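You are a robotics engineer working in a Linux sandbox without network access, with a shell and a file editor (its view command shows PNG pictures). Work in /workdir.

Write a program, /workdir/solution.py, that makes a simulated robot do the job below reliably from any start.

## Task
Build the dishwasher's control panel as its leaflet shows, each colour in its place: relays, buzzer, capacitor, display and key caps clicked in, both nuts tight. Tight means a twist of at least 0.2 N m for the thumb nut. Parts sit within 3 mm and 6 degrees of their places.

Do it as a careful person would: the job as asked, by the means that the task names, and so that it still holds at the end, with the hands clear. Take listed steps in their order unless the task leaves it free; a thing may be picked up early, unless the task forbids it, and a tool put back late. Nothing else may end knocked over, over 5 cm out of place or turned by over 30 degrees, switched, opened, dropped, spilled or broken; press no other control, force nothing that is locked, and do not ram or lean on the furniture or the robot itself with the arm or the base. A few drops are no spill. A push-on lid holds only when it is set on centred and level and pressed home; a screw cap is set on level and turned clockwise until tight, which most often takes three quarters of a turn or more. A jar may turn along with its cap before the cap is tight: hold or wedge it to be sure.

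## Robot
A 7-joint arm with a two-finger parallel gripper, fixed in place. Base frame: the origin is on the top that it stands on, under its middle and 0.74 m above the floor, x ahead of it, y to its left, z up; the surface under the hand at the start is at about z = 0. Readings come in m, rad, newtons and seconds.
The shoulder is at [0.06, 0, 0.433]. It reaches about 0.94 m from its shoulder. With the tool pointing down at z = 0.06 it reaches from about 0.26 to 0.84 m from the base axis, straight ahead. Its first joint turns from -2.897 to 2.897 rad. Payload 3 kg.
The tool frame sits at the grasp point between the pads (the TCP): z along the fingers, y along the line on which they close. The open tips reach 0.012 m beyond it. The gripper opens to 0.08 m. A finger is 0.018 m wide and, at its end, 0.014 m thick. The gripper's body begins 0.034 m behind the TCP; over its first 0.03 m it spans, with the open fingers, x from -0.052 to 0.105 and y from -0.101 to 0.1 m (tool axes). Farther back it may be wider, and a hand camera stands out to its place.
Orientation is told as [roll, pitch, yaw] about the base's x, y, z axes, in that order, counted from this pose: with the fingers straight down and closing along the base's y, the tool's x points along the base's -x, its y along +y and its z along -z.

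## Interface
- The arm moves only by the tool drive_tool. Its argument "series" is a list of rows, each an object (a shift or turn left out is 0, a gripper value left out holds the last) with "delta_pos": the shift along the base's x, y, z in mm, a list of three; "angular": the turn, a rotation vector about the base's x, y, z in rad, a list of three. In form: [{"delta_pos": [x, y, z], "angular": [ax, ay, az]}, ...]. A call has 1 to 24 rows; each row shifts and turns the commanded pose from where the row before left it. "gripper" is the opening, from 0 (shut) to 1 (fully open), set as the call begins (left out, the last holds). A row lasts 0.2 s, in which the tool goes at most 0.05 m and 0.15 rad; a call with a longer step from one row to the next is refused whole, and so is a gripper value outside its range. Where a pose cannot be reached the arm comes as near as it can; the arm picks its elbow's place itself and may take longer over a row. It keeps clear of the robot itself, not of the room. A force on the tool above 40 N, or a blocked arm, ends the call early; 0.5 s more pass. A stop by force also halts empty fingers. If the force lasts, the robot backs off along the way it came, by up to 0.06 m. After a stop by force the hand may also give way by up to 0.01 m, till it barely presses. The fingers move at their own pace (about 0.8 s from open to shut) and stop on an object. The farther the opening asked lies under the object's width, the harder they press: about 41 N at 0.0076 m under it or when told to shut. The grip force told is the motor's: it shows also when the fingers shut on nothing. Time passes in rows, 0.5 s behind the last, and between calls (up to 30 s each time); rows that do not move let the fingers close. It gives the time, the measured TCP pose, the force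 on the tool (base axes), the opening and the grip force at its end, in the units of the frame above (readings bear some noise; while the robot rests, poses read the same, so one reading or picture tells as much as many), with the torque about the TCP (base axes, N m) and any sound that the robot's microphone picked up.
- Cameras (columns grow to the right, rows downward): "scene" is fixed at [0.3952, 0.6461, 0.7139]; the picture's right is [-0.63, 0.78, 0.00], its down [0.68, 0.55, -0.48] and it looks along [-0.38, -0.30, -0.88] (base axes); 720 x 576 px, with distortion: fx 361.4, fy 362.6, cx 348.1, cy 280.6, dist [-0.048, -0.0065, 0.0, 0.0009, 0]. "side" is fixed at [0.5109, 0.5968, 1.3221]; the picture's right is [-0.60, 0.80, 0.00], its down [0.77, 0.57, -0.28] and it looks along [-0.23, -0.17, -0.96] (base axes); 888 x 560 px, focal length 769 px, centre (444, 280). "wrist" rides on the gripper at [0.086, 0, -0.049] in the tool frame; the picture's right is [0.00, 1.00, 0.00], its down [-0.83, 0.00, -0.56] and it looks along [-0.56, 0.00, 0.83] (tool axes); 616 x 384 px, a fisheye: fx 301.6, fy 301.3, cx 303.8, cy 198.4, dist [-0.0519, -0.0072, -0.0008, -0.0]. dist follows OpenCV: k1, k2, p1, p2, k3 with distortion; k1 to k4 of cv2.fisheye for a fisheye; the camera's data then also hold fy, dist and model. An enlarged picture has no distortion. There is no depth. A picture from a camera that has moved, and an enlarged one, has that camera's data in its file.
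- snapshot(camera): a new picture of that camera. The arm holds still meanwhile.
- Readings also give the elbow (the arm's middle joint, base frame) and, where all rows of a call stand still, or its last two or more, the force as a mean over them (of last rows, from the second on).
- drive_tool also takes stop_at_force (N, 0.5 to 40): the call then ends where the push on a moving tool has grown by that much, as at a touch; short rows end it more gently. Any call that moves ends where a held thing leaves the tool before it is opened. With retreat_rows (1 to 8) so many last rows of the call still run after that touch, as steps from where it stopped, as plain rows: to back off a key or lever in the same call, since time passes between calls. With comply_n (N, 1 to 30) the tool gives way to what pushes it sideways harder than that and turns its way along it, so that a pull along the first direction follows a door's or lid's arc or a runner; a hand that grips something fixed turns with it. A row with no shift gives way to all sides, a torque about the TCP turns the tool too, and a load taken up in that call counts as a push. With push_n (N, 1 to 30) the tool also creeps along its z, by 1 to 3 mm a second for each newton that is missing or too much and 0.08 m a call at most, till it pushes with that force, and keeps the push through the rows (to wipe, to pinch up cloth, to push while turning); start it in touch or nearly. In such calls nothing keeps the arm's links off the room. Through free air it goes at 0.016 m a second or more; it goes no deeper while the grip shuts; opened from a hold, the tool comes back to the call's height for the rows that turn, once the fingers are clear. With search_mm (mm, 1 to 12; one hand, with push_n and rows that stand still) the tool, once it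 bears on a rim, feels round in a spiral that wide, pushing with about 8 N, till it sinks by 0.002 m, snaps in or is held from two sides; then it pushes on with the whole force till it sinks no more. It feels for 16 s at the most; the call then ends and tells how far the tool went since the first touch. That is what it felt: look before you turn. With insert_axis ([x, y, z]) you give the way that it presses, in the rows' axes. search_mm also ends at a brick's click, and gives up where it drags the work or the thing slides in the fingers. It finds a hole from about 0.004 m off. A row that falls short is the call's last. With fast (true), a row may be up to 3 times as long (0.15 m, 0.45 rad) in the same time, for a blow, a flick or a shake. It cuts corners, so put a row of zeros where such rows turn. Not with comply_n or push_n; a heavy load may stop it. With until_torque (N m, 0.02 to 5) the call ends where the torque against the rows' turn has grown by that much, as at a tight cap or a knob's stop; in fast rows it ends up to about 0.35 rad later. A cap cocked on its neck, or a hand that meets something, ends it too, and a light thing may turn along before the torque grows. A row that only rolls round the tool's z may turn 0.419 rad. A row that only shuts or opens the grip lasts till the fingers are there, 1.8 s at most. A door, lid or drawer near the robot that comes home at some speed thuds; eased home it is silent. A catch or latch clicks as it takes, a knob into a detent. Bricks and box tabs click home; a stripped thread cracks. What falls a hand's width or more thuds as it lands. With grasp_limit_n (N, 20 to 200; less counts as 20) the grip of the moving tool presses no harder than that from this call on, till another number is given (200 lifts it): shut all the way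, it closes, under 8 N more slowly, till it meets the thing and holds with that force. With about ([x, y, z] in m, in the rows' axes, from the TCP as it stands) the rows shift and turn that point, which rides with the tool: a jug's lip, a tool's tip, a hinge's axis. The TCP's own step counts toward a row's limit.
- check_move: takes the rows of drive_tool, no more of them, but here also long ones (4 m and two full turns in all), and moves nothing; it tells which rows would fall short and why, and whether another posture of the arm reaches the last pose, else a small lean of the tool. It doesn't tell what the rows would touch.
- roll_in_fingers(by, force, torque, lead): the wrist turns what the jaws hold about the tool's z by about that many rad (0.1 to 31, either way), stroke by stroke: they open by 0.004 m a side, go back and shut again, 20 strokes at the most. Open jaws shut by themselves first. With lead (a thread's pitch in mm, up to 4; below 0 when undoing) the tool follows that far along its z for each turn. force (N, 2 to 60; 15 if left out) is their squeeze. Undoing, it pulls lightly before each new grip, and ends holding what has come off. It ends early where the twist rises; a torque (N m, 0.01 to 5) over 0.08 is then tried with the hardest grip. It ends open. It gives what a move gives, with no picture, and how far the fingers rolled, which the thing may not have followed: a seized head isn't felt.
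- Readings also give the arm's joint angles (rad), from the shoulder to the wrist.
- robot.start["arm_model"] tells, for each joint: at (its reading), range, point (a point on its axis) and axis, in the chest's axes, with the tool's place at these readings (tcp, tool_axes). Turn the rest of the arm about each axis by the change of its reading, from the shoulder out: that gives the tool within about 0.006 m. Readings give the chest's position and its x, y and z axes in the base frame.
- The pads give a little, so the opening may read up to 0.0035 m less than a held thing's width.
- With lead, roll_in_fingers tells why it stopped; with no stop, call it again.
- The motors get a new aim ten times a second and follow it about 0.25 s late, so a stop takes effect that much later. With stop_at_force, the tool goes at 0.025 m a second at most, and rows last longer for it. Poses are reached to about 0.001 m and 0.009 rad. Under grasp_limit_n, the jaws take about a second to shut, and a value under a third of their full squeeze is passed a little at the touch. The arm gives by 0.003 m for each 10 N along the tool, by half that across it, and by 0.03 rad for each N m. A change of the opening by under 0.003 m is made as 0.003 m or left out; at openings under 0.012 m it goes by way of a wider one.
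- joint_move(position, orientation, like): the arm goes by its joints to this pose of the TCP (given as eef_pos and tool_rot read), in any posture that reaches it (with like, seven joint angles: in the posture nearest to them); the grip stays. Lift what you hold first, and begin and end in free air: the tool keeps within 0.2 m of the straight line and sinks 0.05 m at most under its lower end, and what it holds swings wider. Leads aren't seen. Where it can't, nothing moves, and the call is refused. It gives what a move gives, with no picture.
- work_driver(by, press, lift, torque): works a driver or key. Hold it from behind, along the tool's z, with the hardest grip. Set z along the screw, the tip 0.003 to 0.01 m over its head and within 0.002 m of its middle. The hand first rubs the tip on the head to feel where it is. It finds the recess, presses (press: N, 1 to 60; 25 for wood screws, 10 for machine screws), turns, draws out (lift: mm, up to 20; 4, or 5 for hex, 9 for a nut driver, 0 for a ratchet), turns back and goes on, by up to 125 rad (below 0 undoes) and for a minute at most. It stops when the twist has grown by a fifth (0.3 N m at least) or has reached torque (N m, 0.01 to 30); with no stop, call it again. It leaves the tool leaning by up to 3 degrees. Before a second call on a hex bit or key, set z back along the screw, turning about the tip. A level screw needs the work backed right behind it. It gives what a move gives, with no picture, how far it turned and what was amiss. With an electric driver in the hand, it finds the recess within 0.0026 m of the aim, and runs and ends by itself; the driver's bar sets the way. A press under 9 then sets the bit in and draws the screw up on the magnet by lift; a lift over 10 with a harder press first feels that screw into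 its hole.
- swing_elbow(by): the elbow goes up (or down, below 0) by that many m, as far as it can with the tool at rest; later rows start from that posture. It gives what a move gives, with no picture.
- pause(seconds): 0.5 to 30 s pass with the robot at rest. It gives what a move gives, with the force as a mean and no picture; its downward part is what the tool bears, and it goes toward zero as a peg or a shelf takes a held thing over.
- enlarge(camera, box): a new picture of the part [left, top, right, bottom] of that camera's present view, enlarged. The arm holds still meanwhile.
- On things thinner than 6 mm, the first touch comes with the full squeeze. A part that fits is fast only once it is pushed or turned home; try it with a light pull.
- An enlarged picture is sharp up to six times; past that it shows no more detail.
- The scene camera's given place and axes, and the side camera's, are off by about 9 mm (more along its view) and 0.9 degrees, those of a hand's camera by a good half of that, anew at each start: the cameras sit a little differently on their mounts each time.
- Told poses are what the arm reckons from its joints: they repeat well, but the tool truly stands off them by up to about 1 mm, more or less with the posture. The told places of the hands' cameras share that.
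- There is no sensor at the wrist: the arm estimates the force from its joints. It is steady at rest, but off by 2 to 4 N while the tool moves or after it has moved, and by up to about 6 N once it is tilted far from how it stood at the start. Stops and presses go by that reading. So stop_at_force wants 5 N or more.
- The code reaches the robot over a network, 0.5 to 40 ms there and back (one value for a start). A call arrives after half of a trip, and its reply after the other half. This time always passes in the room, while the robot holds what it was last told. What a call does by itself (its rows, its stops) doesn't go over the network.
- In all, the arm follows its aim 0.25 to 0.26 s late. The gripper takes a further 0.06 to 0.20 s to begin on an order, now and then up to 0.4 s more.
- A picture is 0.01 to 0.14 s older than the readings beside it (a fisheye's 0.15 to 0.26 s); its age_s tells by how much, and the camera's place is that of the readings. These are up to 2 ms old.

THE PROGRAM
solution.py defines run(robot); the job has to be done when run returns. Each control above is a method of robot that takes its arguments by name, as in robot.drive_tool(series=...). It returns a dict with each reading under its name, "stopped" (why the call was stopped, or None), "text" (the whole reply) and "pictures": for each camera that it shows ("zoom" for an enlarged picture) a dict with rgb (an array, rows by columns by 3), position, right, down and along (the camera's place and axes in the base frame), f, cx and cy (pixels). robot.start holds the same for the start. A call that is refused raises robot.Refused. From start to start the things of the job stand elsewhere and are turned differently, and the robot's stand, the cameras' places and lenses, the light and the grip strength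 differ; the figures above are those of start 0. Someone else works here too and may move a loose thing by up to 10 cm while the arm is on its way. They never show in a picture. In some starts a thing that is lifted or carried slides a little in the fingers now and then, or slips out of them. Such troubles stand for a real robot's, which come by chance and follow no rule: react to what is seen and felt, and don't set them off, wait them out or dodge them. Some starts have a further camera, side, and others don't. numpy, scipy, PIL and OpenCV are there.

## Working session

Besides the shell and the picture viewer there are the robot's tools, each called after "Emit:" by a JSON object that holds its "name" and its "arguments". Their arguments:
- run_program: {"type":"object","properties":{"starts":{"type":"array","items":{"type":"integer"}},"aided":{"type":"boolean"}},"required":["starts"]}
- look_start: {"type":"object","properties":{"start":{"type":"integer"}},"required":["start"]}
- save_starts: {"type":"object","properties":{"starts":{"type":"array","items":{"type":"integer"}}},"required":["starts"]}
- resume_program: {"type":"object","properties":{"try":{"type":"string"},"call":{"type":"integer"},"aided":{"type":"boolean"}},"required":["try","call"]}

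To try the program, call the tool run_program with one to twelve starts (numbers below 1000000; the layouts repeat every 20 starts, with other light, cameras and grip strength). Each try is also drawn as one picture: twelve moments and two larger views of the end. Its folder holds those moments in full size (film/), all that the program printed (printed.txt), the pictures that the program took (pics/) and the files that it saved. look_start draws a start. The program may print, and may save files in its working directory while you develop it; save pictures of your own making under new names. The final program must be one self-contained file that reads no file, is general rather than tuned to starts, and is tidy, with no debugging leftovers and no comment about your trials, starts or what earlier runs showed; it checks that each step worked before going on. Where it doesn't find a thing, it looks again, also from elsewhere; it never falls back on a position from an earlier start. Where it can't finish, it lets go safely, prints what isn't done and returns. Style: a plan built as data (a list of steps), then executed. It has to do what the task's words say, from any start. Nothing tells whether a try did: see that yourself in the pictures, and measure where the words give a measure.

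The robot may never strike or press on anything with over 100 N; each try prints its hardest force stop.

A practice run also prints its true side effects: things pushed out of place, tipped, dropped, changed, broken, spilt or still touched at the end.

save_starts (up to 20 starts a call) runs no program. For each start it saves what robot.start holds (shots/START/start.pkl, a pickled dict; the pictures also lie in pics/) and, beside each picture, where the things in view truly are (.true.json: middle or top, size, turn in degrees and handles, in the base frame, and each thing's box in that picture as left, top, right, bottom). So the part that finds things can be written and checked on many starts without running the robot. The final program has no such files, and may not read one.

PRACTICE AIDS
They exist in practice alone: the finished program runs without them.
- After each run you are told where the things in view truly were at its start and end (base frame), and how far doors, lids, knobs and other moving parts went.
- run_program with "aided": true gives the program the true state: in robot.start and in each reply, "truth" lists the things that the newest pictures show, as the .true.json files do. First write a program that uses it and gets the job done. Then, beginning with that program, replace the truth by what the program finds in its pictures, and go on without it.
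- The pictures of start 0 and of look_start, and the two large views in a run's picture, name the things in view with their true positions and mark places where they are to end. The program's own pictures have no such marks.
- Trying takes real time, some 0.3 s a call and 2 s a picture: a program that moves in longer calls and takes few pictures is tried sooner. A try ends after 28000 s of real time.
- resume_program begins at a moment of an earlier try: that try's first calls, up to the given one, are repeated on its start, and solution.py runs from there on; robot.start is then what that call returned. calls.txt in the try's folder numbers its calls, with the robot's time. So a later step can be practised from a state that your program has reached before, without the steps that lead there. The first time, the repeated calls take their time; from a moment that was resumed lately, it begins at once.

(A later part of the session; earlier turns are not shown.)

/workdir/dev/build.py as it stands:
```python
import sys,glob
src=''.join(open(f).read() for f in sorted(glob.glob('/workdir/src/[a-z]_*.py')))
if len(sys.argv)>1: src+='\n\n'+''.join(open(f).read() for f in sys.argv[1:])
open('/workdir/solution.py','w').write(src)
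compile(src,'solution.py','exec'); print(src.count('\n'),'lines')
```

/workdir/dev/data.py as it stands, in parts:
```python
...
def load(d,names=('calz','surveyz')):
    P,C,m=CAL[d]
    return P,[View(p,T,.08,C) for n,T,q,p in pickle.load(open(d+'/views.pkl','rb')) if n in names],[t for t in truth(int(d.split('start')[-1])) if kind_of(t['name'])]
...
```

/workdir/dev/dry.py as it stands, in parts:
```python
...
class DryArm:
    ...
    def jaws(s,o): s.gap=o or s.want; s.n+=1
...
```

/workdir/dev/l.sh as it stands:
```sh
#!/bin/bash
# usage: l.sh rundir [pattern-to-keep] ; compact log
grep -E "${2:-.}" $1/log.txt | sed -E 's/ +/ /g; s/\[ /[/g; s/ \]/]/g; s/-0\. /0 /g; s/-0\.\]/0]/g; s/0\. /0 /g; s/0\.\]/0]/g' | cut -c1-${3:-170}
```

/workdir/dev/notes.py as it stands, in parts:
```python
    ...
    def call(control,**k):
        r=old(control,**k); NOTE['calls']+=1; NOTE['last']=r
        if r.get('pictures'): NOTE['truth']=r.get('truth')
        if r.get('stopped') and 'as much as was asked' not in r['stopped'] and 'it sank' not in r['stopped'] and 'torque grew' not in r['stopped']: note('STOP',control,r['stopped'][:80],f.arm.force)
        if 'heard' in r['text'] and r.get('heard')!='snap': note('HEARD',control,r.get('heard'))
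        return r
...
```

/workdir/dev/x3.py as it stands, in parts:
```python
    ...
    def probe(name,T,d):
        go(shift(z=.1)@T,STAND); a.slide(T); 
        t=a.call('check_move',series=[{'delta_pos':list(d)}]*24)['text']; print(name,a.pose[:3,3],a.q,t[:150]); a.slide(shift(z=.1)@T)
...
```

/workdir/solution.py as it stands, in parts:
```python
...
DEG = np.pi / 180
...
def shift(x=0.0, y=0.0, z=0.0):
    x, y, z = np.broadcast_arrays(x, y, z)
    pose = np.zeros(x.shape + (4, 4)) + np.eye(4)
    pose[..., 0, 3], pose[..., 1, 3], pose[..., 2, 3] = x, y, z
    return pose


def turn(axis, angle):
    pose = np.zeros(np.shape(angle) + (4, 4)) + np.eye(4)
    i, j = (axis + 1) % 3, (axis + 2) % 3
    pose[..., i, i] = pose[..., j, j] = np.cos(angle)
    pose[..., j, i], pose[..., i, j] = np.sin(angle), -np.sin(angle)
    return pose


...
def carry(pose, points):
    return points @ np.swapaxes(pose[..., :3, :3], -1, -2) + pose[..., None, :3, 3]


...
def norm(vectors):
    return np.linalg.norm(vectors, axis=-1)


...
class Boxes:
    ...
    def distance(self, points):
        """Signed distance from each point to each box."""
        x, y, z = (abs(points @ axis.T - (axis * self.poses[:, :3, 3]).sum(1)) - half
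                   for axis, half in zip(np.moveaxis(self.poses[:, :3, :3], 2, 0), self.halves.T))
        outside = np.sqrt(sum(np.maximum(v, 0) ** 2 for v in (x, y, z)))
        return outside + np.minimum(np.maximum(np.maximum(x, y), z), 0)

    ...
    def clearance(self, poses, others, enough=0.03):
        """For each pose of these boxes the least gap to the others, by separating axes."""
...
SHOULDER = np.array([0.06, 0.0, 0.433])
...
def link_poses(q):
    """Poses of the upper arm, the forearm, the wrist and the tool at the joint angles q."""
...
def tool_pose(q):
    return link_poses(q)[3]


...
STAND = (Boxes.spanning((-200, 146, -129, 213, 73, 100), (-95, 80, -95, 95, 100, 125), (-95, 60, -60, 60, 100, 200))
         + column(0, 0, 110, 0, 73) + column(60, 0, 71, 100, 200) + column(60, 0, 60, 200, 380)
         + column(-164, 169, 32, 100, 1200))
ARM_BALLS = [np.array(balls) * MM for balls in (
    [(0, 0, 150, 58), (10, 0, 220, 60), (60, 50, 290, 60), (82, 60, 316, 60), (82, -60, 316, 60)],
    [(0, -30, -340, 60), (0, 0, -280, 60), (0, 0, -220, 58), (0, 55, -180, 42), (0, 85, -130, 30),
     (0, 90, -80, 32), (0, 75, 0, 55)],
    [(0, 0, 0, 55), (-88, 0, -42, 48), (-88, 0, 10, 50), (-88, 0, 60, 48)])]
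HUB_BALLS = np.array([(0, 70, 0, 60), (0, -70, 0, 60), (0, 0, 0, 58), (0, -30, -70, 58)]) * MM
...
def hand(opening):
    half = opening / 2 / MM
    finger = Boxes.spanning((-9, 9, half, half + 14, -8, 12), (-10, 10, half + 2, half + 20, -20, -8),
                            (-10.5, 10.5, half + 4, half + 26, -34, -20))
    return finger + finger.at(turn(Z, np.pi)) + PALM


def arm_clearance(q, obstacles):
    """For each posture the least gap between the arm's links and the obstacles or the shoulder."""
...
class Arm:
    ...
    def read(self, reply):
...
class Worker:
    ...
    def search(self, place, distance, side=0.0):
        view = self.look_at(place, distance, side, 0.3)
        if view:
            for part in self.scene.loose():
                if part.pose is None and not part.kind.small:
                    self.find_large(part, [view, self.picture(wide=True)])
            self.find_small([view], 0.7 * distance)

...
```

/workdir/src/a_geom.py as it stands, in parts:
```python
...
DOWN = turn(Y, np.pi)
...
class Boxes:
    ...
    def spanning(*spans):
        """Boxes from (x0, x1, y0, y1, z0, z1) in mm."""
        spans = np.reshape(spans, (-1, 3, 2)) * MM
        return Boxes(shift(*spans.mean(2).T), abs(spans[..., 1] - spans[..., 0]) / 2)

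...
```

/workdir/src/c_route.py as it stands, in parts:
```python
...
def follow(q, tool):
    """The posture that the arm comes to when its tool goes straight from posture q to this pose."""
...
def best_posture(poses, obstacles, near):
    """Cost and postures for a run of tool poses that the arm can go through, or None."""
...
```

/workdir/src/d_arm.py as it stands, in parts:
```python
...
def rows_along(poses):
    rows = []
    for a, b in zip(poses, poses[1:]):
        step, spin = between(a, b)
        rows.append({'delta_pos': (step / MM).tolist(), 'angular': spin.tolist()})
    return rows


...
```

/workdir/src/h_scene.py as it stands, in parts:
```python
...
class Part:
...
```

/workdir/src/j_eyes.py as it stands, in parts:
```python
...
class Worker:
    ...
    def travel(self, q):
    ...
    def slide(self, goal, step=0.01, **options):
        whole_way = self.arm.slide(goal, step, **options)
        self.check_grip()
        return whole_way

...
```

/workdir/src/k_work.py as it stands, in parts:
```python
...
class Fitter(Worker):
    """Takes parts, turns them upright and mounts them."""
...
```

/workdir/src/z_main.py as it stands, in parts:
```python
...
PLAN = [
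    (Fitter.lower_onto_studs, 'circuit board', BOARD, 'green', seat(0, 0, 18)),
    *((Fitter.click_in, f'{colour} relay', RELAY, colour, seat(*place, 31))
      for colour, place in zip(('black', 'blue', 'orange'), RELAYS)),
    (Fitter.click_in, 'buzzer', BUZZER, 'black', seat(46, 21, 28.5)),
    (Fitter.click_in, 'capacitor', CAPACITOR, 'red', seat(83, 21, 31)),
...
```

```bash
cd /workdir; export OMP_NUM_THREADS=1; python3 dev/build.py; cat > dev/t17.py <<'E'
exec(open('/workdir/solution.py').read())
import glob,re,ast
np.set_printoptions(precision=2,suppress=True,linewidth=200)
R=[]
for f in sorted(glob.glob('runs/02[2-9]*/log.txt')):
    for l in open(f):
        m=re.search(r'REFUSED (\S+) (\[.*?\]) (\[.*?\])',l)
        if m: R.append((float(m[1]),np.array(ast.literal_eval(m[2])),np.array(ast.literal_eval(m[3])),f[5:16]))
def parts(q):
    q=q[None]
    centres=np.concatenate([carry(pose,b[:,:3]) for pose,b in zip(link_poses(q),ARM_BALLS)],1)[0]; radii=np.concatenate(ARM_BALLS)[:,3]
    hub=carry(shift(*SHOULDER)@turn(Z,q[:,0]),HUB_BALLS[:,:3])[0]
    th=norm(centres[-8:,None]-hub[None])-radii[-8:,None]-HUB_BALLS[:,3]
    ts=STAND.distance(centres)-radii[:,None]
    i,j=np.unravel_index(th.argmin(),th.shape); a,b=np.unravel_index(ts.argmin(),ts.shape)
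    return 'hub %.0f (ball %d,%d) stand %.0f (ball %d box %d) hand %.0f'%(th.min()*1e3,i+len(radii)-8,j,ts.min()*1e3,a,b,hand(.02).clearance(tool_pose(q),STAND,.2)[0]*1e3), centres[a]
for s,a,b,f in R:
    if s<.2: print(f,a,parts(a+.12*(b-a))[0],'| goal',parts(b)[0], tool_pose(a)[:3,3], link_poses(a)[2][:3,3])
print(len(R))
acc=sorted(R,key=lambda r:arm_clearance(r[1][None],STAND)[0])
for s,a,b,f in [r for r in acc if r[0]==1][:25]: print(a,parts(a)[0])
E
python3 dev/t17.py
```

```text
1915 lines
026_start24 [-0.1   0.55 -0.09  2.8  -2.32 -0.04 -0.85] hub 88 (ball 11,3) stand 54 (ball 15 box 8) hand 11 | goal hub 94 (ball 11,3) stand 50 (ball 15 box 8) hand 8 [0.2  0.03 0.08] [ 0.29 -0.05  0.27]
026_start35 [ 0.3   0.36 -0.04  2.8  -2.51  0.01 -1.94] hub 100 (ball 13,0) stand 82 (ball 14 box 11) hand 20 | goal hub 88 (ball 13,0) stand 70 (ball 15 box 7) hand 13 [0.23 0.09 0.11] [0.31 0.07 0.31]
026_start35 [ 0.27  0.35 -0.04  2.83 -2.42  0.02  1.09] hub 97 (ball 13,0) stand 81 (ball 14 box 11) hand 19 | goal hub 88 (ball 13,0) stand 70 (ball 15 box 7) hand 13 [0.23 0.09 0.11] [0.31 0.06 0.32]
026_start35 [ 1.71  0.38 -1.23  2.85 -2.44 -0.31 -1.76] hub 47 (ball 10,1) stand 84 (ball 15 box 11) hand 18 | goal hub 84 (ball 10,1) stand 85 (ball 15 box 7) hand 20 [0.22 0.09 0.17] [0.3  0.11 0.37]
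026_start35 [ 0.52  0.33  0.25  2.79  2.46 -0.07 -0.66] hub 104 (ball 13,3) stand 93 (ball 14 box 11) hand 24 | goal hub 73 (ball 13,3) stand 71 (ball 14 box 11) hand 6 [0.23 0.11 0.12] [0.25 0.19 0.33]
026_start35 [ 0.79  0.32  0.06  2.9   1.87  0.02 -2.98] hub 103 (ball 13,3) stand 96 (ball 15 box 7) hand 21 | goal hub 65 (ball 13,3) stand 72 (ball 14 box 11) hand 5 [0.24 0.09 0.11] [0.21 0.17 0.32]
026_start37 [-2.3   0.65  1.55  2.83 -2.    0.5   1.4 ] hub 24 (ball 10,0) stand 96 (ball 10 box 13) hand 160 | goal hub 22 (ball 10,0) stand 98 (ball 11 box 14) hand 159 [ 0.4  -0.15  0.23] [ 0.27 -0.18  0.41]
117
[-2.3   0.65  1.55  2.83 -2.    0.5   1.4 ] hub 24 (ball 10,0) stand 96 (ball 10 box 13) hand 160
[-2.3   0.63  1.54  2.83 -2.    0.48  1.39] hub 25 (ball 10,0) stand 98 (ball 10 box 13) hand 160
[-2.27  0.61  1.49  2.81 -2.03  0.45  1.27] hub 32 (ball 10,0) stand 100 (ball 10 box 13) hand 154
[ 1.71  0.38 -1.23  2.85 -2.44 -0.31 -1.76] hub 44 (ball 13,1) stand 83 (ball 15 box 11) hand 18
[ 1.71  0.38 -1.23  2.85 -2.44 -0.31 -1.76] hub 44 (ball 13,1) stand 83 (ball 15 box 11) hand 18
[-2.21  0.58  1.38  2.79 -2.07  0.38  1.  ] hub 47 (ball 10,0) stand 107 (ball 10 box 13) hand 141
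[ 0.59  0.22 -0.01  2.93 -1.17 -0.01 -2.96] hub 60 (ball 11,3) stand 49 (ball 11 box 12) hand 54
[-0.1   0.55 -0.09  2.8  -2.32 -0.04 -0.85] hub 87 (ball 11,3) stand 55 (ball 15 box 8) hand 11
[-0.1   0.55 -0.09  2.8  -2.32 -0.04 -0.85] hub 88 (ball 11,3) stand 55 (ball 15 box 8) hand 12
[ 1.57  0.43 -0.91  2.74 -1.87 -0.17 -2.02] hub 56 (ball 10,1) stand 111 (ball 11 box 11) hand 46
[-0.09  0.56 -0.09  2.79 -2.29 -0.04 -0.84] hub 89 (ball 11,3) stand 59 (ball 15 box 8) hand 16
[-0.09  0.56 -0.07  2.77 -2.25 -0.04 -0.81] hub 94 (ball 11,3) stand 70 (ball 15 box 8) hand 26
[-0.11  0.56 -0.05  2.75 -2.11 -0.01 -0.81] hub 96 (ball 11,3) stand 76 (ball 11 box 14) hand 43
[ 0.74  0.34  0.    2.8  -1.5   0.01 -2.47] hub 86 (ball 11,3) stand 76 (ball 11 box 12) hand 27
[-2.1   0.57  1.16  2.74 -2.15  0.3   0.45] hub 76 (ball 10,0) stand 118 (ball 11 box 13) hand 132
[ 1.71  0.59 -0.3   2.27 -0.64  0.01  0.85] hub 250 (ball 8,1) stand 77 (ball 2 box 16) hand 200
[ 0.27  0.35 -0.04  2.83 -2.42  0.02  1.09] hub 99 (ball 13,0) stand 83 (ball 14 box 11) hand 21
[-0.09  0.57 -0.04  2.7  -1.81  0.   -0.84] hub 106 (ball 10,3) stand 83 (ball 11 box 14) hand 69
[ 0.3   0.36 -0.04  2.8  -2.51  0.01 -1.94] hub 102 (ball 13,3) stand 84 (ball 14 box 11) hand 22
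[ 0.31  0.36 -0.05  2.8  -2.5   0.   -1.94] hub 103 (ball 13,3) stand 85 (ball 14 box 11) hand 24
[ 0.34  0.36 -0.57  2.72 -2.12 -0.22  0.33] hub 87 (ball 10,1) stand 123 (ball 11 box 11) hand 71
[ 0.37  0.34 -0.11  2.81 -2.45 -0.02  1.15] hub 104 (ball 13,3) stand 88 (ball 14 box 11) hand 25
[ 0.65  0.28 -0.36  2.79 -2.33 -0.13  1.07] hub 89 (ball 10,1) stand 109 (ball 14 box 11) hand 50
[ 0.37  0.34 -0.1   2.8  -2.48 -0.02 -1.96] hub 106 (ball 13,3) stand 90 (ball 14 box 11) hand 28
[ 1.66  0.52 -0.36  2.32 -1.16 -0.11  0.39] hub 214 (ball 9,1) stand 91 (ball 2 box 16) hand 200
```

```bash
cd /workdir; export OMP_NUM_THREADS=1; cat >> dev/t17.py <<'E'
print()
def pair(q):
    H=hand(.02); T=tool_pose(q)[None]
    G=np.array([[H[[i]].clearance(T,STAND[[j]],.2)[0] for j in range(len(STAND.poses))] for i in range(len(H.poses))])
    o=np.argsort(G.min(1))[:3]
    return ' '.join('h%d s%d %.0f'%(i,G[i].argmin(),G[i].min()*1e3) for i in o)+' z%s x%s'%(T[0,:3,Z],T[0,:3,X])
for s,a,b,f in R:
    if s<.2: print(f,pair(a),'->',pair(a+.12*(b-a))[:12])
E
python3 dev/t17.py | tail -8
```

```text
026_start24 h11 s7 11 h9 s7 23 h6 s0 23 z[-0.24  0.03 -0.97] x[ 0.96 -0.15 -0.24] -> h11 s7 11 h9
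026_start35 h8 s8 22 h7 s8 26 h6 s8 30 z[-0.01 -0.02 -1.  ] x[ 0.    1.   -0.02] -> h8 s8 20 h7 
026_start35 h8 s8 21 h7 s8 25 h6 s8 29 z[-0.01 -0.03 -1.  ] x[-0.   -1.    0.03] -> h8 s8 19 h7 
026_start35 h7 s8 18 h6 s8 20 h8 s12 26 z[ 0.   -0.17 -0.98] x[ 0.01  0.98 -0.17] -> h7 s8 18 h6 
026_start35 h8 s7 27 h6 s7 27 h7 s7 27 z[-0.04  0.01 -1.  ] x[-0.5   0.86  0.03] -> h8 s7 24 h6 
026_start35 h6 s8 25 h7 s8 25 h8 s8 26 z[-0.08 -0.03 -1.  ] x[ 0.38 -0.93  0.  ] -> h6 s8 21 h7 
026_start37 h12 s10 160 h10 s14 184 h0 s0 200 z[ 0.41 -0.22 -0.89] x[-0.83  0.32 -0.46] -> h12 s7 160 h
```

```bash
cd /workdir; cat dev/build.py; cat > dev/p_self.py <<'E'
import re,pickle
def run(robot):
    parts=[Part(*s[1:]) for s in PLAN]; f=Fitter(robot,parts); arm=f.arm
    low=Boxes.spanning((150,900,-900,900,0,66),(476,900,-300,500,0,300))
    f.scene.room=lambda: STAND+low
    rng=np.random.default_rng(0); out=[]
    for k in range(60):
        az=rng.uniform(-.9,.9); yaw=rng.uniform(0,2*np.pi); tilt=rng.choice([0,0,.17,.35]); z=rng.uniform(.09,.15)
        u=np.array([np.cos(az),np.sin(az),0]); R=turn(Z,yaw)@turn(Y,tilt)@DOWN
        rs=np.arange(.3,.08,-.002); T=shift(*(np.outer(rs,u)+[.06,0,z]).T)@R
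        g=hand(.02).clearance(T,STAND,.1)
        if g.min()>0: continue
        i=np.argmax(g<.045); 
        found=best_posture([T[i],T[np.argmax(g<.012)]],STAND+low,arm.q)
        if not found: continue
        try:
            arm.jaws(.02); f.travel(found[1][0])
        except Trouble as e: print('skip',e); continue
        seq=T[i:i+49:2]
        text=arm.call('check_move',series=rows_along([arm.aim,*seq[1:]]))['text']
        m=re.search(r'row (\d+)',text); n=int(m[1]) if 'fall short' in text else len(seq)
        why=re.search(r'\(row \d+: ([^;)]*)',text)
        ok=0
        for j in range(1,n):
            q=follow(arm.q,seq[j])
            if q is None or hand(.02).clearance(seq[j][None],STAND)[0]<.004: break
            a=Rotation.from_matrix((seq[j]@DOWN)[:3,:3]).as_euler('xyz')
            try: arm.call('joint_move',position=seq[j][:3,3].tolist(),orientation=a.tolist(),like=q.tolist()); arm.aim=seq[j]; ok=j
            except Blocked as e: why2=str(e)[20:140]; break
        else: why2=''
        out.append((seq,n,why and why[1],ok,why2,arm.q))
        arm.slide(seq[0])
        pickle.dump(out,open('probe.pkl','wb'))
    print(len(out))
def note(*a,**k): pass
E
python3 dev/build.py dev/p_self.py
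```

```text
import sys,glob
src=''.join(open(f).read() for f in sorted(glob.glob('/workdir/src/[a-z]_*.py')))
if len(sys.argv)>1: src+='\n\n'+''.join(open(f).read() for f in sys.argv[1:])
open('/workdir/solution.py','w').write(src)
compile(src,'solution.py','exec'); print(src.count('\n'),'lines')
1952 lines
```

Emit:
{"name": "run_program", "arguments": {"starts": [35]}}

```text
start 35: the program ran to its end; ended at 888 s after 957 calls; force stops 0; side effects: none; picture: runs/027_start35/film.png
truly, at the start (base frame, m): circuit board middle [0.155, 0.378, 0.012], turned -175.0 degrees; panel fascia middle [0.157, -0.219, 0.021], turned -91.0 degrees; black relay middle [0.414, 0.241, 0.011], turned -34.0 degrees; blue relay middle [0.426, 0.303, 0.011], turned -168.0 degrees; orange relay middle [0.578, 0.39, 0.011], turned 98.0 degrees; display module middle [0.181, 0.503, 0.012], turned -54.0 degrees; round buzzer middle [0.389, 0.499, 0.008], turned 38.0 degrees; brown capacitor middle [0.365, 0.202, 0.007], turned 168.0 degrees; red key cap middle [0.261, -0.217, 0.008], turned -59.0 degrees; white key cap middle [0.43, -0.04, 0.008], turned -93.0 degrees; yellow key cap middle [0.338, -0.093, 0.008], turned 65.0 degrees; purple key cap middle [0.37, 0.032, 0.008], turned -7.0 degrees; green key cap middle [0.384, 0.133, 0.008], turned -18.0 degrees; thumb nut middle [0.352, -0.234, 0.008], turned 157.0 degrees; thumb nut middle [0.248, -0.302, 0.008], turned -6.0 degrees
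truly, at the end (base frame, m): circuit board middle [0.155, 0.378, 0.012], turned -175.0 degrees; panel fascia middle [0.157, -0.219, 0.021], turned -91.0 degrees; black relay middle [0.414, 0.241, 0.011], turned -34.0 degrees; blue relay middle [0.426, 0.303, 0.011], turned -168.0 degrees; display module middle [0.181, 0.503, 0.012], turned -54.0 degrees; round buzzer middle [0.389, 0.499, 0.008], turned 38.0 degrees; brown capacitor middle [0.365, 0.202, 0.007], turned 168.0 degrees; red key cap middle [0.261, -0.217, 0.008], turned -59.0 degrees; white key cap middle [0.43, -0.04, 0.008], turned -93.0 degrees; yellow key cap middle [0.338, -0.093, 0.008], turned 65.0 degrees; purple key cap middle [0.37, 0.032, 0.008], turned -7.0 degrees; green key cap middle [0.384, 0.133, 0.008], turned -18.0 degrees; thumb nut middle [0.352, -0.234, 0.008], turned 157.0 degrees; thumb nut middle [0.248, -0.302, 0.008], turned -6.0 degrees; chipped impeller middle [0.203, -0.45, 0.011], turned -90.0 degrees; panel leaflet middle [0.57, 0.085, 0.133], turned -90.0 degrees
59
```

```bash
cd /workdir; export OMP_NUM_THREADS=1; python3 dev/build.py; cat > dev/t18.py <<'E'
exec(open('/workdir/solution.py').read())
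import pickle
np.set_printoptions(precision=2,suppress=True,linewidth=200)
def pair(T):
    H=hand(.02)
    G=np.array([[H[[i]].clearance(T[None],STAND[[j]],.2)[0] for j in range(len(STAND.poses))] for i in range(len(H.poses))])
    o=np.argsort(G.min(1))[:2]
    return ' '.join('h%d s%d %2.0f'%(i,G[i].argmin(),G[i].min()*1e3) for i in o)
O=pickle.load(open('runs/027_start35/probe.pkl','rb'))
L=[]
for seq,n,why,ok,why2,q in O:
    L.append('%-28s| jm %-24s %s %s'%(pair(seq[n-1]),pair(seq[ok]) if why2 else '-',(why or '')[-16:],why2[20:70]))
print('\n'.join(sorted(L)))
print(set(o[4] for o in O))
E
python3 dev/t18.py
```

```text
1915 lines
h0 s0  4 h1 s0  7           | jm h0 s0  6 h1 s0  7        the robot's body there; nothing moved
h11 s11  5 h9 s7 19         | jm h11 s11  8 h9 s7 23      the robot's body there; nothing moved
h11 s11 11 h9 s7 28         | jm h11 s11 15 h9 s7 32      the robot's body there; nothing moved
h11 s11 11 h9 s7 28         | jm h11 s11 15 h9 s7 32      the robot's body there; nothing moved
h11 s12 -3 h9 s8 24         | jm h11 s12  5 h9 s8 32      the robot's body there; nothing moved
h11 s12 10 h9 s8 24         | jm h11 s12 12 h9 s8 28      the robot's body there; nothing moved
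h11 s14  1 h9 s10 18        | jm -                        the robot's body 
h11 s14 -2 h9 s10 27        | jm -                        the robot's body 
h11 s14 12 h9 s10 29        | jm -                        the robot's body 
h11 s7  2 h6 s0 26          | jm h11 s7  5 h6 s0 26       the robot's body there; nothing moved
h11 s7  9 h8 s7 28          | jm h11 s7  9 h8 s7 31       the robot's body there; nothing moved
h11 s7 -19 h6 s0 18         | jm h11 s7  5 h7 s0 35       the robot's body there; nothing moved
h11 s7 -5 h6 s0 16          | jm h11 s7  6 h6 s0 16       the robot's body there; nothing moved
h12 s10  4 h3 s0 14         | jm -                        the robot's body 
h12 s10  9 h8 s9 21         | jm h12 s10 12 h8 s9 24      the robot's body there; nothing moved
h12 s10 11 h7 s7 21         | jm h12 s10 15 h7 s7 24      the robot's body there; nothing moved
h12 s12  6 h10 s12 32       | jm h12 s12 10 h0 s0 34      the robot's body there; nothing moved
h12 s12 12 h0 s0 33         | jm -                        the robot's body 
h12 s14  5 h10 s10 28       | jm h12 s14  9 h10 s10 29    the robot's body there; nothing moved
h12 s7 11 h10 s7 35         | jm h12 s7 15 h10 s7 39      the robot's body there; nothing moved
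h12 s7 13 h6 s0 38          | jm h12 s7 17 h6 s0 39       the robot's body there; nothing moved
h12 s8 14 h10 s7 34         | jm h12 s8 18 h10 s7 37      the robot's body there; nothing moved
h12 s8 17 h8 s7 21          | jm h12 s8 20 h8 s7 24       the robot's body there; nothing moved
h12 s8 18 h0 s0 33          | jm -                        the robot's body 
h12 s8 19 h10 s7 33         | jm h12 s8 23 h10 s7 36      the robot's body there; nothing moved
h12 s9  3 h10 s9 15         | jm -                        the robot's body 
h2 s0 25 h6 s0 26           | jm -                        the robot's body 
h3 s0  1 h12 s9  6          | jm h3 s0  5 h12 s9 10       the robot's body there; nothing moved
h6 s0 16 h8 s8 20           | jm -                        the robot's body 
h6 s0 25 h8 s8 27           | jm -                        the robot's body 
h6 s0 27 h8 s8 28           | jm -                        the robot's body 
h7 s1 31 h2 s0 33           | jm -                         
h7 s10  2 h6 s10  6         | jm h7 s10  4 h6 s10  8      the robot's body there; nothing moved
h7 s8 16 h8 s8 17           | jm -                        the robot's body 
h7 s8 22 h8 s8 23           | jm -                        the robot's body 
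h8 s10  5 h7 s7  9          | jm h8 s10  9 h7 s7 12       the robot's body there; nothing moved
h8 s10  9 h7 s10 11         | jm -                        the robot's body 
h8 s10 10 h7 s10 18         | jm h8 s10 13 h7 s10 21      the robot's body there; nothing moved
h8 s10 15 h6 s10 16         | jm h8 s10 19 h6 s10 20      the robot's body there; nothing moved
h8 s10 15 h7 s10 17         | jm h8 s10 19 h7 s10 21      the robot's body there; nothing moved
h8 s10 20 h6 s10 21         | jm -                        the robot's body 
h8 s10 20 h7 s10 21         | jm h8 s10 24 h6 s10 25      the robot's body there; nothing moved
h8 s10 21 h6 s10 22         | jm h8 s10 25 h6 s10 26      the robot's body there; nothing moved
h8 s7  8 h7 s7 10           | jm h8 s10 26 h7 s7 29       the robot's body there; nothing moved
h8 s7 13 h6 s10 14          | jm -                        the robot's body 
h8 s7 13 h7 s8 28           | jm h8 s7 16 h7 s8 32        the robot's body there; nothing moved
h8 s7 15 h7 s7 16           | jm h8 s7 19 h7 s7 20        the robot's body there; nothing moved
h8 s7 16 h7 s7 17           | jm -                        the robot's body 
h8 s7 16 h7 s7 21           | jm h8 s7 19 h7 s7 25        the robot's body there; nothing moved
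h8 s7 19 h6 s7 20           | jm -                        the robot's body 
h8 s8 10 h7 s7 20           | jm h8 s8 14 h7 s8 23        the robot's body there; nothing moved
h8 s8 11 h7 s8 17           | jm h8 s8 14 h7 s8 20        the robot's body there; nothing moved
h8 s8 13 h7 s8 15           | jm h8 s8 16 h7 s8 19        the robot's body there; nothing moved
h8 s8 19 h7 s8 23           | jm h8 s8 23 h7 s8 27        the robot's body there; nothing moved
h8 s8 21 h7 s8 22           | jm h8 s8 25 h7 s8 26        the robot's body there; nothing moved
h8 s8 23 h11 s7 25          | jm -                        the robot's body 
h8 s8 23 h3 s0 25           | jm -                        the robot's body 
h8 s8 24 h7 s8 27           | jm h8 s8 28 h7 s8 31         there; nothing moved
h8 s8 30 h6 s8 31           | jm -                        the robot's body 
{'', 'ed: it found no way there; nothing moved'}
```

```bash
cd /workdir; export OMP_NUM_THREADS=1; cat > dev/t19.py <<'E'
import glob,re,pickle,numpy as np
exec(open('/workdir/solution.py').read())
np.set_printoptions(precision=0,suppress=True,linewidth=200)
for d in sorted(glob.glob('runs/0[12]*')):
    try: L=open(d+'/log.txt').read().split('\n')
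    except: continue
    P=[l for l in L if ' survey ' in l]
    for i,l in enumerate(L):
        m=re.search(r'^c(\d+).*TROUBLE the (.*) slipped',l)
        if not m: continue
        name=m[2]
        def pose(ls):
            for x in ls:
                k=re.search(r'#(\d+) (refit|sight) '+name,x)
                if k: return pickle.load(open(d+'/n%03d.pkl'%int(k[1]),'rb'))['poses'][0]
        g=[x for x in L[:i] if ' grip '+name in x][-1]
        a,b=pose(L[i::-1]),pose(L[i:])
        calls=open(d+'/calls.txt').read().split('\n'); c0=int(g.split()[0][1:]); c1=int(m[1])
        st=[x for x in L[max(i-2,0):i] if 'STOP' in x]
        print(d[5:],name,'calls after grip',c1-c0,st[-1].split()[2] if st else '',None if a is None else a[:3,3]*1e3,None if b is None else (b-a)[:3,3]*1e3, P[0].split(']')[0].split('[')[1] if P else '')
E
python3 dev/t19.py
```

```text
022_start0 purple key cap calls after grip 4 joint_move [464.  73.   8.] [-137.  -95.    6.] 242.3 400.4   0.1
022_start0 purple key cap calls after grip 4 joint_move [ 54. 383.   9.] [ 6. 25. -1.] 242.3 400.4   0.1
022_start1 blue relay calls after grip 1 drive_tool [ 519. -203.   10.] [-1. 28.  0.]  171.6 -170.7   -0.3
022_start1 capacitor calls after grip 1 drive_tool [515. -13.   7.] [-15. -12.  -0.]  171.6 -170.7   -0.3
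022_start1 right nut calls after grip 1 drive_tool [ -31. -517.    9.] [ 0. -2. -1.]  171.6 -170.7   -0.3
022_start19 fascia calls after grip 2 joint_move [368. -49.  -1.] [12. 10.  0.] 141.7 349.8   0.1
022_start19 green key cap calls after grip 2 joint_move [419.   8.  13.] [-4.  7. -5.] 141.7 349.8   0.1
026_start24 green key cap calls after grip 3 joint_move [443.  14.  10.] [ -5. -59.  -2.] 243.1 350.8   0.1
026_start29 yellow key cap calls after grip 3 joint_move [370. 411.   8.] [-34.  53.   0.] 242.8 299.8  -0.1
026_start30 circuit board calls after grip 2 joint_move [227.   6.   0.] [ 40. -16.  -0.]  243.6 -299.4    0.2
026_start31 circuit board calls after grip 2 joint_move [273. 118.  -0.] [20. -0.  0.]  172.5 -172.8   -0.4
026_start35 orange relay calls after grip 1 drive_tool [578. 389.  11.] [ 7. -0. -0.] 244.5  98.5  -0.2
026_start35 white key cap calls after grip 2 joint_move [225. 383.  13.] [-28.  -4.  -5.] 244.5  98.5  -0.2
026_start36 fascia calls after grip 1 drive_tool [290.  25.  -1.] [-2.  1.  0.] 242.  400.    0.1
026_start36 green key cap calls after grip 2 joint_move [345. 325.   8.] [  94. -169.    0.] 242.  400.    0.1
```

```bash
cd /workdir; dev/l.sh runs/026_start37 . 150 | grep -v " grasp \|REFUSED" | awk '/clicked buzzer/{f=1} /clicked capacitor/{print; f=0} f'; echo; dev/l.sh runs/026_start25 . 120 | grep -v " grasp \|REFUSED" | awk '/clicked buzzer/{f=1} /clicked capacitor/{print; f=0} f' | cut -c1-110 | head -24;  dev/l.sh runs/026_start36 . 120 | grep -v " grasp \|REFUSED" | awk '/clicked buzzer/{f=1} /clicked capacitor/{print; f=0} f'| cut -c1-110 | head -30
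```

```text
c179 clicked buzzer True [('round buzzer', [0.084, -0.29, 0.029], -163.0, 0)]
c186 TROUBLE the arm finds no way 353s
c191 #14 refit capacitor 0.6042 [-0.2 -0.6 0.6]mm [0 0 -0.5]deg
c195 grip capacitor 0.0123 0.014 [-0.2 0.7 -0.4]mm [-0.2 0.1 0.1]deg
c203 #15 in hand capacitor 0.45 [0 0 0]mm [0 0 0]deg
c204 set down capacitor [-0.1 0.3 0.7]mm [0 0 0]deg 13
c213 #16 sight capacitor 0.7307 [435.6 -94.6 10.5] [0 0 1.]
c213 #17 refit capacitor 0.7307 [-4.2 3.7 0]mm [0 0 0]deg
c217 grip capacitor 0.013 0.01397 [0.7 0.1 0.5]mm [0.1 0 0.1]deg
c225 #18 in hand capacitor 0.8232 [2.3 0.3 -2.5]mm [0 0 0]deg
c227 lower capacitor 0.003 [-0.3 -0.7 4.2]mm [-0.1 -0.3 -0.1]deg [-0.5 -1.9 4.4]
c228 feel it sank and bears again, or is held from t [0 0.8 -1.3]
c229 lower capacitor 0.003 [-1.3 -2.3 4.3]mm [0.3 -0.6 0.6]deg [-0.8 1.6 5.2]
c230 feel it sank and bears again, or is held from t [0.9 -0.4 0.8]
c231 lower capacitor 0.003 [-1.3 0.1 4.2]mm [0 -0.5 1.2]deg [0.6 0.2 6.7]
c231 TROUBLE the capacitor does not go into its place 428s
c237 #19 in hand capacitor 0.7556 [0 -0.4 0.3]mm [0 0 0]deg
c238 set down capacitor stopped in row 18: t [-0.4 -0.5 1.8]mm [-0.1 -0.3 0.1]deg 0
c245 #20 refit capacitor 0.8007 [-1.4 -2.4 0]mm [0 0 0]deg
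c249 grip capacitor 0.013 0.01397 [-0.3 0 0.1]mm [0.3 0 -0.1]deg
c256 #21 in hand capacitor 0.8186 [2.9 0.1 -2.]mm [0 0 0]deg
c258 lower capacitor 0.003 stopped in row 15: t [-0.4 -0.6 3.9]mm [-0.1 0.2 0.2]deg [-0.1 0 -0.5]
c259 feel it sank and bears again, or is held from t [1.3 -0.7 -1.4]
c260 lower capacitor 0.003 [-1.7 -0.1 4.1]mm [0 -0.4 0.3]deg [0.4 0.2 5.6]
c261 feel it sank and bears again, or is held from t [-1.1 1.8 1.6]
c262 lower capacitor 0.003 stopped in row 2: th [0.4 -1.4 4.2]mm [0.2 0.1 0.2]deg [-0.2 1.5 0.4]
c262 TROUBLE the capacitor does not go into its place 495s
c268 #22 in hand capacitor 0.8214 [0 -0.8 -0.1]mm [0 0 0]deg
c269 set down capacitor stopped in row 19: t [-0.2 -0.2 2.3]mm [0.3 -0.1 0.1]deg 0
c276 #23 refit capacitor 0.806 [-2. -2.6 0]mm [0 0 0]deg
c280 grip capacitor 0.013 0.01397 [-0.2 -0.1 -0.2]mm [0 -0.1 0]deg
c286 #24 in hand capacitor 0.6218 [3.1 -1.2 -1.9]mm [0 2.8 0]deg
c288 lower capacitor 0.003 stopped in row 14: t [0 0.2 8.9]mm [0 0.2 -0.1]deg [0.9 0.3 -0.3]
c289 feel it sank and bears again, or is held from t [1.9 -0.6 -0.4]
c290 lower capacitor 0.003 [-0.7 1.9 4.2]mm [-0.2 -0.4 -0.5]deg [2. 0.2 5.1]
c291 feel it sank and bears again, or is held from t [0.6 -2.7 -0.4]
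c292 lower capacitor 0.003 stopped in row 2: th [0.4 2.9 4.6]mm [-0.9 -0.5 -0.4]deg [1.2 -1.6 0.6]
c292 TROUBLE the capacitor does not go into its place 554s
c298 #25 in hand capacitor 0.9309 [0 0 -0.3]mm [0 0 0]deg
c299 set down capacitor stopped in row 19: t [-0.2 -0.4 2.2]mm [0 0.2 0.2]deg 0
c306 #26 refit capacitor 0.7156 [-0.7 -2.6 0.1]mm [0 0 0]deg
c310 grip capacitor 0.013 0.01397 [-0.1 0.3 -0.1]mm [0 0.1 -0.1]deg
c316 #27 in hand capacitor 0.8075 [0 -0.7 -0.2]mm [0 0 0]deg
c318 lower capacitor 0.003 [0 0.2 2.8]mm [0.1 0 0.1]deg [1.1 0 -0.4]
c326 press stopped in row 10: the force on the tool changed by as much [0.1 0.5 0.8]mm [-0.2 0 0]deg [0.5 0.2 0]
c328 clicked capacitor True [('brown capacitor', [0.057, -0.315, 0.031], 121.0, 0)]

c160 clicked buzzer True [('round buzzer', [0.264, 0.203, 0.029], -122.0, 0)]
c167 #14 refit capacitor 0 [0 0 0]mm [0 0 0]deg
c172 #15 sight capacitor 0.8745 [163.4 201.4 7.] [0 1. 0]
c179 #16 refit capacitor 0 [0 0 0]mm [0 0 0]deg
c183 #17 sight capacitor 0.9343 [163.4 200.8 7.] [0 1. 0]
c189 #18 refit capacitor 0 [0 0 0]mm [0 0 0]deg
c193 #19 sight capacitor 0.9419 [163.4 201. 7.] [0 1. 0]
c199 #20 refit capacitor 0.6637 [0.3 -0.3 0]mm [0 0 0.9]deg
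c201 rake capacitor False 0 [-4.6 82.7 0] [0 19. 1.5]mm [0.2 -0.1 0]deg [2. -0.3 3.2]
c205 #21 sight capacitor 0.9337 [161. 210.7 7.1] [0 1. 0]
c211 #22 refit capacitor 0 [0 0 0]mm [0 0 0]deg
c216 #23 sight capacitor 0.881 [161. 211. 7.] [0 1. 0]
c223 #24 refit capacitor 0 [0 0 0]mm [0 0 0]deg
c223 TROUBLE the capacitor could not be brought to its seat 537s
c228 #25 sight capacitor 0.8743 [161. 211. 7.] [0 1. 0]
c235 #26 refit capacitor 0 [0 0 0]mm [0 0 0]deg
c240 #27 sight capacitor 0.8661 [161.2 211. 6.9] [0 1. 0]
c247 #28 refit capacitor 0.6645 [0.7 -0.4 0]mm [0 0 -1.]deg
c249 rake capacitor False 0.08 [-17. 76.2 0] [-17. 76.4 -0.3]mm [-0.2 -0.1 0]deg [2.1 -1.5 -0.1]
c253 #29 sight capacitor 0.9338 [139.1 237. 7.] [0 1. 0]
c258 #30 refit capacitor 0.8153 [0.6 0.2 -0.3]mm [0 0 -0.2]deg
c262 grip capacitor 0.0128 0.014 [0 -0.2 0.7]mm [-0.1 0.2 -0.1]deg
c269 #31 in hand capacitor 0.4501 [-4.5 -0.2 3.6]mm [0 -17.2 0]deg
c270 set down capacitor [-0.1 0.2 -1.8]mm [0.1 0.2 0.1]deg 17
c162 clicked buzzer True [('round buzzer', [0.264, 0.353, 0.029], 49.0, 0)]
c162 TROUBLE the capacitor could not be brought to its seat 332s
c162 TROUBLE the capacitor could not be brought to its seat 374s
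c162 TROUBLE the capacitor could not be brought to its seat 417s
c169 #14 refit capacitor 0.8233 [0.5 -0.2 0.2]mm [0 0 1.4]deg
c173 rake capacitor True 0.08 [-50.6 -2.9 0] [-50.8 -2.9 0.3]mm [0 -0.1 0.1]deg [-1.3 0.5 -0.7]
c174 TROUBLE the capacitor could not be brought to its seat 493s
c179 #15 sight capacitor 0.7519 [526.9 681.6 7.2] [0 1. 0]
c185 #16 refit capacitor 0.8266 [0.4 0.2 0]mm [0 0 0.2]deg
c189 rake capacitor True 0.08 [-73.6 15.5 0] [-74.8 13.7 0.1]mm [-0.4 0.7 0]deg [-0.4 1.9 0.4]
c193 #17 sight capacitor 0.7286 [507.3 687.1 7.2] [0 1. 0]
c200 #18 refit capacitor 0.8662 [-0.8 0.5 -0.3]mm [0 0 -0.8]deg
c204 grip capacitor 0.013 0.01982 [0.1 -0.5 0.7]mm [-0.1 0 -0.1]deg
c211 #19 in hand capacitor 0.7128 [2.6 -0.8 3.]mm [0 0 0]deg
c212 set down capacitor [-0.1 0.2 0.2]mm [0 0.2 0]deg 0
c221 #20 refit capacitor 0.81 [-2.7 -0.5 0.1]mm [0 0 2.6]deg
c225 grip capacitor 0.0125 0.014 [0.1 0 -0.1]mm [0.1 0.1 -0.2]deg
c231 #21 in hand capacitor 0.7998 [0 -0.3 0.7]mm [0 0 0]deg
c232 set down capacitor stopped in row 18: t [0.2 0.5 2.1]mm [0 -0.1 0]deg 13
c234 TROUBLE the capacitor could not be brought to its seat 600s
c240 #22 refit capacitor 0.6868 [2.2 2.2 -0.1]mm [0 0 0]deg
c244 grip capacitor 0.013 0.01397 [0.3 0.1 0.1]mm [-0.2 -0.1 0]deg
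c251 #23 in hand capacitor 0.8316 [1.2 -0.9 -0.6]mm [0 0 0]deg
c253 lower capacitor 0.003 [-0.1 0 2.1]mm [0.2 0.1 -0.2]deg [-0.2 2.5 -1.4]
c260 press stopped in row 21: the force on the tool changed by as much [-0.4 -0.2 0]mm [0 0.1 -0.1]deg [-1.3 1
c262 clicked capacitor True [('brown capacitor', [0.264, 0.316, 0.031], 94.0, 0)]
```

```bash
cd /workdir; export OMP_NUM_THREADS=1; cat > dev/t20.py <<'E'
import glob,re,pickle,numpy as np
exec(open('/workdir/solution.py').read())
np.set_printoptions(precision=1,suppress=True,linewidth=200)
rows=[]
for f in sorted(glob.glob('runs/026*/n*.pkl')):
    d=pickle.load(open(f,'rb'))
    if d['a'][0]!='in hand' or not d['truth']: continue
    name=d['a'][1]; way,spin=d['a'][3]; pose=d['poses'][0]; T=d['tool']
    if name in('fascia','circuit board'): continue
    t=min(d['truth'],key=lambda t:norm(np.array(t['centre'])-pose[:3,3]))
    err=T[:3,:3].T@(np.array(t['centre'])-pose[:3,3])
    rows.append((f[9:21],name,d['a'][2],way*1e3,spin[1]/DEG,(err+way)*1e3,err*1e3))
E0=np.array([r[5] for r in rows]); E1=np.array([r[6] for r in rows])
print(len(rows),'true offset mean',E0.mean(0),'sd',E0.std(0),'| after fit mean',E1.mean(0),'sd',E1.std(0))
for s in sorted(set(r[0][:7] for r in rows)):
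    e=np.array([r[5] for r in rows if r[0][:7]==s]); print(s,np.median(e,0),e.std(0))
for r in rows:
    if norm(r[5]-np.median(E0,0))>2.2 or norm(r[3])>2.2: print(r[0],r[1],'%.2f'%r[2],'fit',r[3],'%.0f'%r[4],'true',r[5])
print(d['truth'][0])
E
python3 dev/t20.py
```

```text
217 true offset mean [ 0.6 -0.   0.2] sd [1.3 0.6 1. ] | after fit mean [0.6 0.3 0.2] sd [1.4 0.8 1. ]
start24 [ 0.7 -0.   0.2] [1.1 0.4 0.8]
start25 [ 0.7 -0.1 -0.1] [1.2 0.5 0.8]
start29 [ 0.5 -0.1 -0.1] [1.2 0.3 0.8]
start30 [ 0.5  0.1 -0.3] [1.1 0.4 0.9]
start31 [0.7 0.2 0.1] [1.  0.1 0.4]
start35 [ 2.  -0.1 -0. ] [1.5 0.9 1.6]
start36 [ 0.5 -0.2  0.4] [1.2 0.6 1.2]
start37 [ 0.9 -0.  -0.1] [1.4 0.6 0.9]
start24/n013 orange relay 0.97 fit [ 0.  -0.5  1.3] 0 true [ 0.4 -0.   2.5]
start24/n015 buzzer 0.65 fit [-2.4 -0.6  0.5] 0 true [ 0.9 -0.5  0.4]
start24/n027 left nut 0.77 fit [0.  0.1 0.1] -0 true [-1.3  0.3  1.8]
start24/n033 left nut 0.71 fit [-1.5 -0.5  0.8] -0 true [-2.   0.1  1.3]
start24/n036 right nut 0.72 fit [-0.  -0.6  0.3] 0 true [-2.4  0.6  1.6]
start24/n045 red key cap 0.69 fit [-0.7 -0.2  0.9] -3 true [-0.9  0.7  2.2]
start24/n053 white key cap 0.89 fit [-1.6 -1.3  1.5] -0 true [-0.  -0.3  1.5]
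start24/n074 green key cap 0.80 fit [-1.9 -1.2 -0.3] 0 true [-0.5  0.2  0.2]
start25/n031 capacitor 0.45 fit [-4.5 -0.2  3.6] -17 true [ 1.4 -0.5  0.1]
start25/n035 capacitor 0.73 fit [ 0.7 -1.   0.5] 7 true [-1.9  0.3  1.6]
start25/n042 left nut 0.76 fit [-0.  -0.1 -0.3] -0 true [-1.6 -0.1  1.7]
start25/n053 right nut 0.75 fit [-0.  -1.  -0.6] -0 true [-2.3 -0.2  1.7]
start25/n059 red key cap 0.70 fit [-1.9 -1.6  0.9] -0 true [-1.6 -0.3 -0.1]
start25/n075 white key cap 0.66 fit [ 0.8 -0.2 -2.2] 0 true [ 0.8  0.3 -0.6]
start25/n077 yellow key cap 0.86 fit [ 2.5 -0.7 -0.3] -0 true [ 1.9  0.1 -0.9]
start25/n081 purple key cap 0.87 fit [ 2.1 -1.  -1. ] -0 true [ 1.6 -0.8 -1.1]
start25/n085 purple key cap 0.95 fit [-0.1  0.1 -0.6] -0 true [ 3.   0.6 -0.1]
start29/n016 capacitor 0.82 fit [-0.2  0.3  2.5] 0 true [-0.7  0.5  2. ]
start29/n023 left nut 0.82 fit [-0.  -0.7 -0.2] -0 true [-1.6  0.2  0.9]
start29/n031 left nut 0.76 fit [-0.  -0.3 -0.2] -0 true [-1.9 -0.4  0.5]
start29/n034 right nut 0.71 fit [-1.4  0.4  0.5] -0 true [-2.3  0.6  1.2]
start29/n037 red key cap 0.69 fit [-3.6  0.3  1.5] -0 true [ 0.8  0.1 -0.1]
start29/n048 white key cap 0.84 fit [ 1.2 -0.2 -1.2] -0 true [ 2.5 -0.9 -1.8]
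start29/n055 yellow key cap 0.87 fit [ 3.2 -1.  -1.7] -0 true [ 1.9 -0.5 -1.7]
start29/n062 purple key cap 0.89 fit [-1.9 -0.8  1.8] -0 true [-1.   0.   1.3]
start30/n014 capacitor 0.82 fit [0.8 0.3 0.7] -0 true [-1.9  0.3  0.5]
start30/n018 display 0.84 fit [-0.3  0.9  3.3] 0 true [ 0.8 -0.5  2.8]
start30/n023 left nut 0.77 fit [-0.1 -0.4 -0.9] -0 true [-2.4  0.3  1.2]
start30/n035 red key cap 0.88 fit [ 1.9  0.7 -1.3] -0 true [ 1.2 -0.3 -0.7]
start30/n064 green key cap 0.87 fit [ 3.5  0.1 -0.5] -0 true [ 2.2 -0.  -0.4]
start35/n014 orange relay 0.87 fit [ 3.4 -0.   1.8] 0 true [ 5.  -0.9  3. ]
start35/n019 buzzer 0.81 fit [-0. -0. -0.] 0 true [ 3.2 -0.9  0. ]
start35/n021 capacitor 0.80 fit [ 2.  -0.6 -1.7] -0 true [2.6 0.4 0.1]
start35/n025 capacitor 0.84 fit [ 1.9 -0.3 -0.4] 0 true [ 2.4 -1.2  2. ]
start35/n027 display 0.81 fit [-0.2  0.4  3. ] -0 true [1.2 0.3 2.7]
start35/n032 left nut 0.76 fit [ 0.  -0.   0.3] -0 true [-1.3 -0.5  2. ]
start35/n036 right nut 0.70 fit [0.1 0.3 2. ] 0 true [ 0.2 -1.3  3.7]
start35/n039 red key cap 0.85 fit [ 2.2 -0.2 -0.7] -0 true [ 1.2 -0.3 -1.4]
start35/n041 red key cap 0.96 fit [ 0.  -0.5 -0.1] 0 true [ 4.6  0.4 -0.2]
start35/n044 red key cap 0.88 fit [ 2.4  0.6 -1.1] -0 true [ 2.1  1.2 -1.7]
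start35/n048 white key cap 0.80 fit [ 1.5 -0.   0. ] -0 true [ 2.3  0.  -1.7]
start35/n050 white key cap 0.89 fit [-0.  -0.9 -0.4] -0 true [ 4.9  1.2 -0.6]
start35/n055 white key cap 0.88 fit [-0.1  0.2 -0.8] -0 true [ 3.3 -1.4 -1. ]
start35/n065 white key cap 0.69 fit [ 1.4  0.2 -0.5] -0 true [ 2.5  1.4 -1.7]
start36/n019 capacitor 0.71 fit [ 2.6 -0.8  3. ] 0 true [ 2.3 -0.2  3. ]
start36/n021 capacitor 0.80 fit [ 0.  -0.3  0.7] 0 true [-2.2  0.3  1. ]
start36/n032 left nut 0.74 fit [-0.  -0.6 -0.4] -0 true [-2.3  1.1  1.6]
start36/n044 white key cap 0.78 fit [0.6 0.7 3. ] 2 true [3.3 0.2 2.7]
start36/n048 yellow key cap 0.88 fit [-2.4  0.3  2.5] 0 true [0.1 0.5 3.1]
start36/n056 yellow key cap 0.81 fit [-0.5 -0.1  2.2] 0 true [ 1.7 -0.2  1.7]
start36/n061 purple key cap 0.94 fit [ 0.1 -0.4  1.8] 0 true [ 0.4 -1.1  2.5]
start36/n072 green key cap 0.86 fit [-1.8 -0.1  1.7] -0 true [-0.8 -0.8  2.1]
start36/n074 green key cap 0.69 fit [ 3.2 -1.1 -6.7] 0 true [ 0.7  0.1 -0.7]
start37/n007 black relay 0.55 fit [-2.  -1.   2.6] 0 true [0.6 0.8 0.3]
start37/n011 orange relay 0.96 fit [0.  0.  0.1] -0 true [ 2.7 -0.4  1.2]
start37/n018 capacitor 0.82 fit [ 2.3  0.3 -2.5] 0 true [1.5 0.1 0.3]
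start37/n019 capacitor 0.76 fit [ 0.  -0.4  0.3] -0 true [-1.7 -1.7  2. ]
start37/n021 capacitor 0.82 fit [ 2.9  0.1 -2. ] 0 true [ 2.3 -0.3  0.2]
start37/n022 capacitor 0.82 fit [ 0.  -0.8 -0.1] 0 true [-3.  -1.   2.3]
start37/n024 capacitor 0.62 fit [ 3.1 -1.2 -1.9] 3 true [ 0.7 -0.5  0.2]
start37/n025 capacitor 0.93 fit [-0.   0.  -0.3] 0 true [-2.5  0.4  2.1]
start37/n041 right nut 0.78 fit [-0.  -1.7 -0.4] -0 true [-1.9 -0.   0.9]
start37/n061 yellow key cap 0.87 fit [ 2.3 -0.5 -0.2] -0 true [ 1.8 -0.4 -0.8]
start37/n067 purple key cap 0.86 fit [ 1.8 -1.5 -1.4] -0 true [ 1.3 -0.1 -2.2]
start37/n069 purple key cap 0.92 fit [0.  0.1 0.3] 0 true [ 3.5 -0.2 -0.5]
start37/n082 green key cap 0.72 fit [-0.1 -0.3 -0.8] -0 true [-1.3  1.1 -1.3]
start37/n084 green key cap 0.84 fit [ 1.3 -1.7 -1.2] -0 true [ 0.9 -0.7 -1.5]
{'name': 'circuit board', 'centre': [0.102, -0.242, 0.03], 'size': [0.256, 0.088, 0.024], 'yaw': -135.0, 'tilt': 0, 'foot_top_z': [0.018, 0.042]}
```

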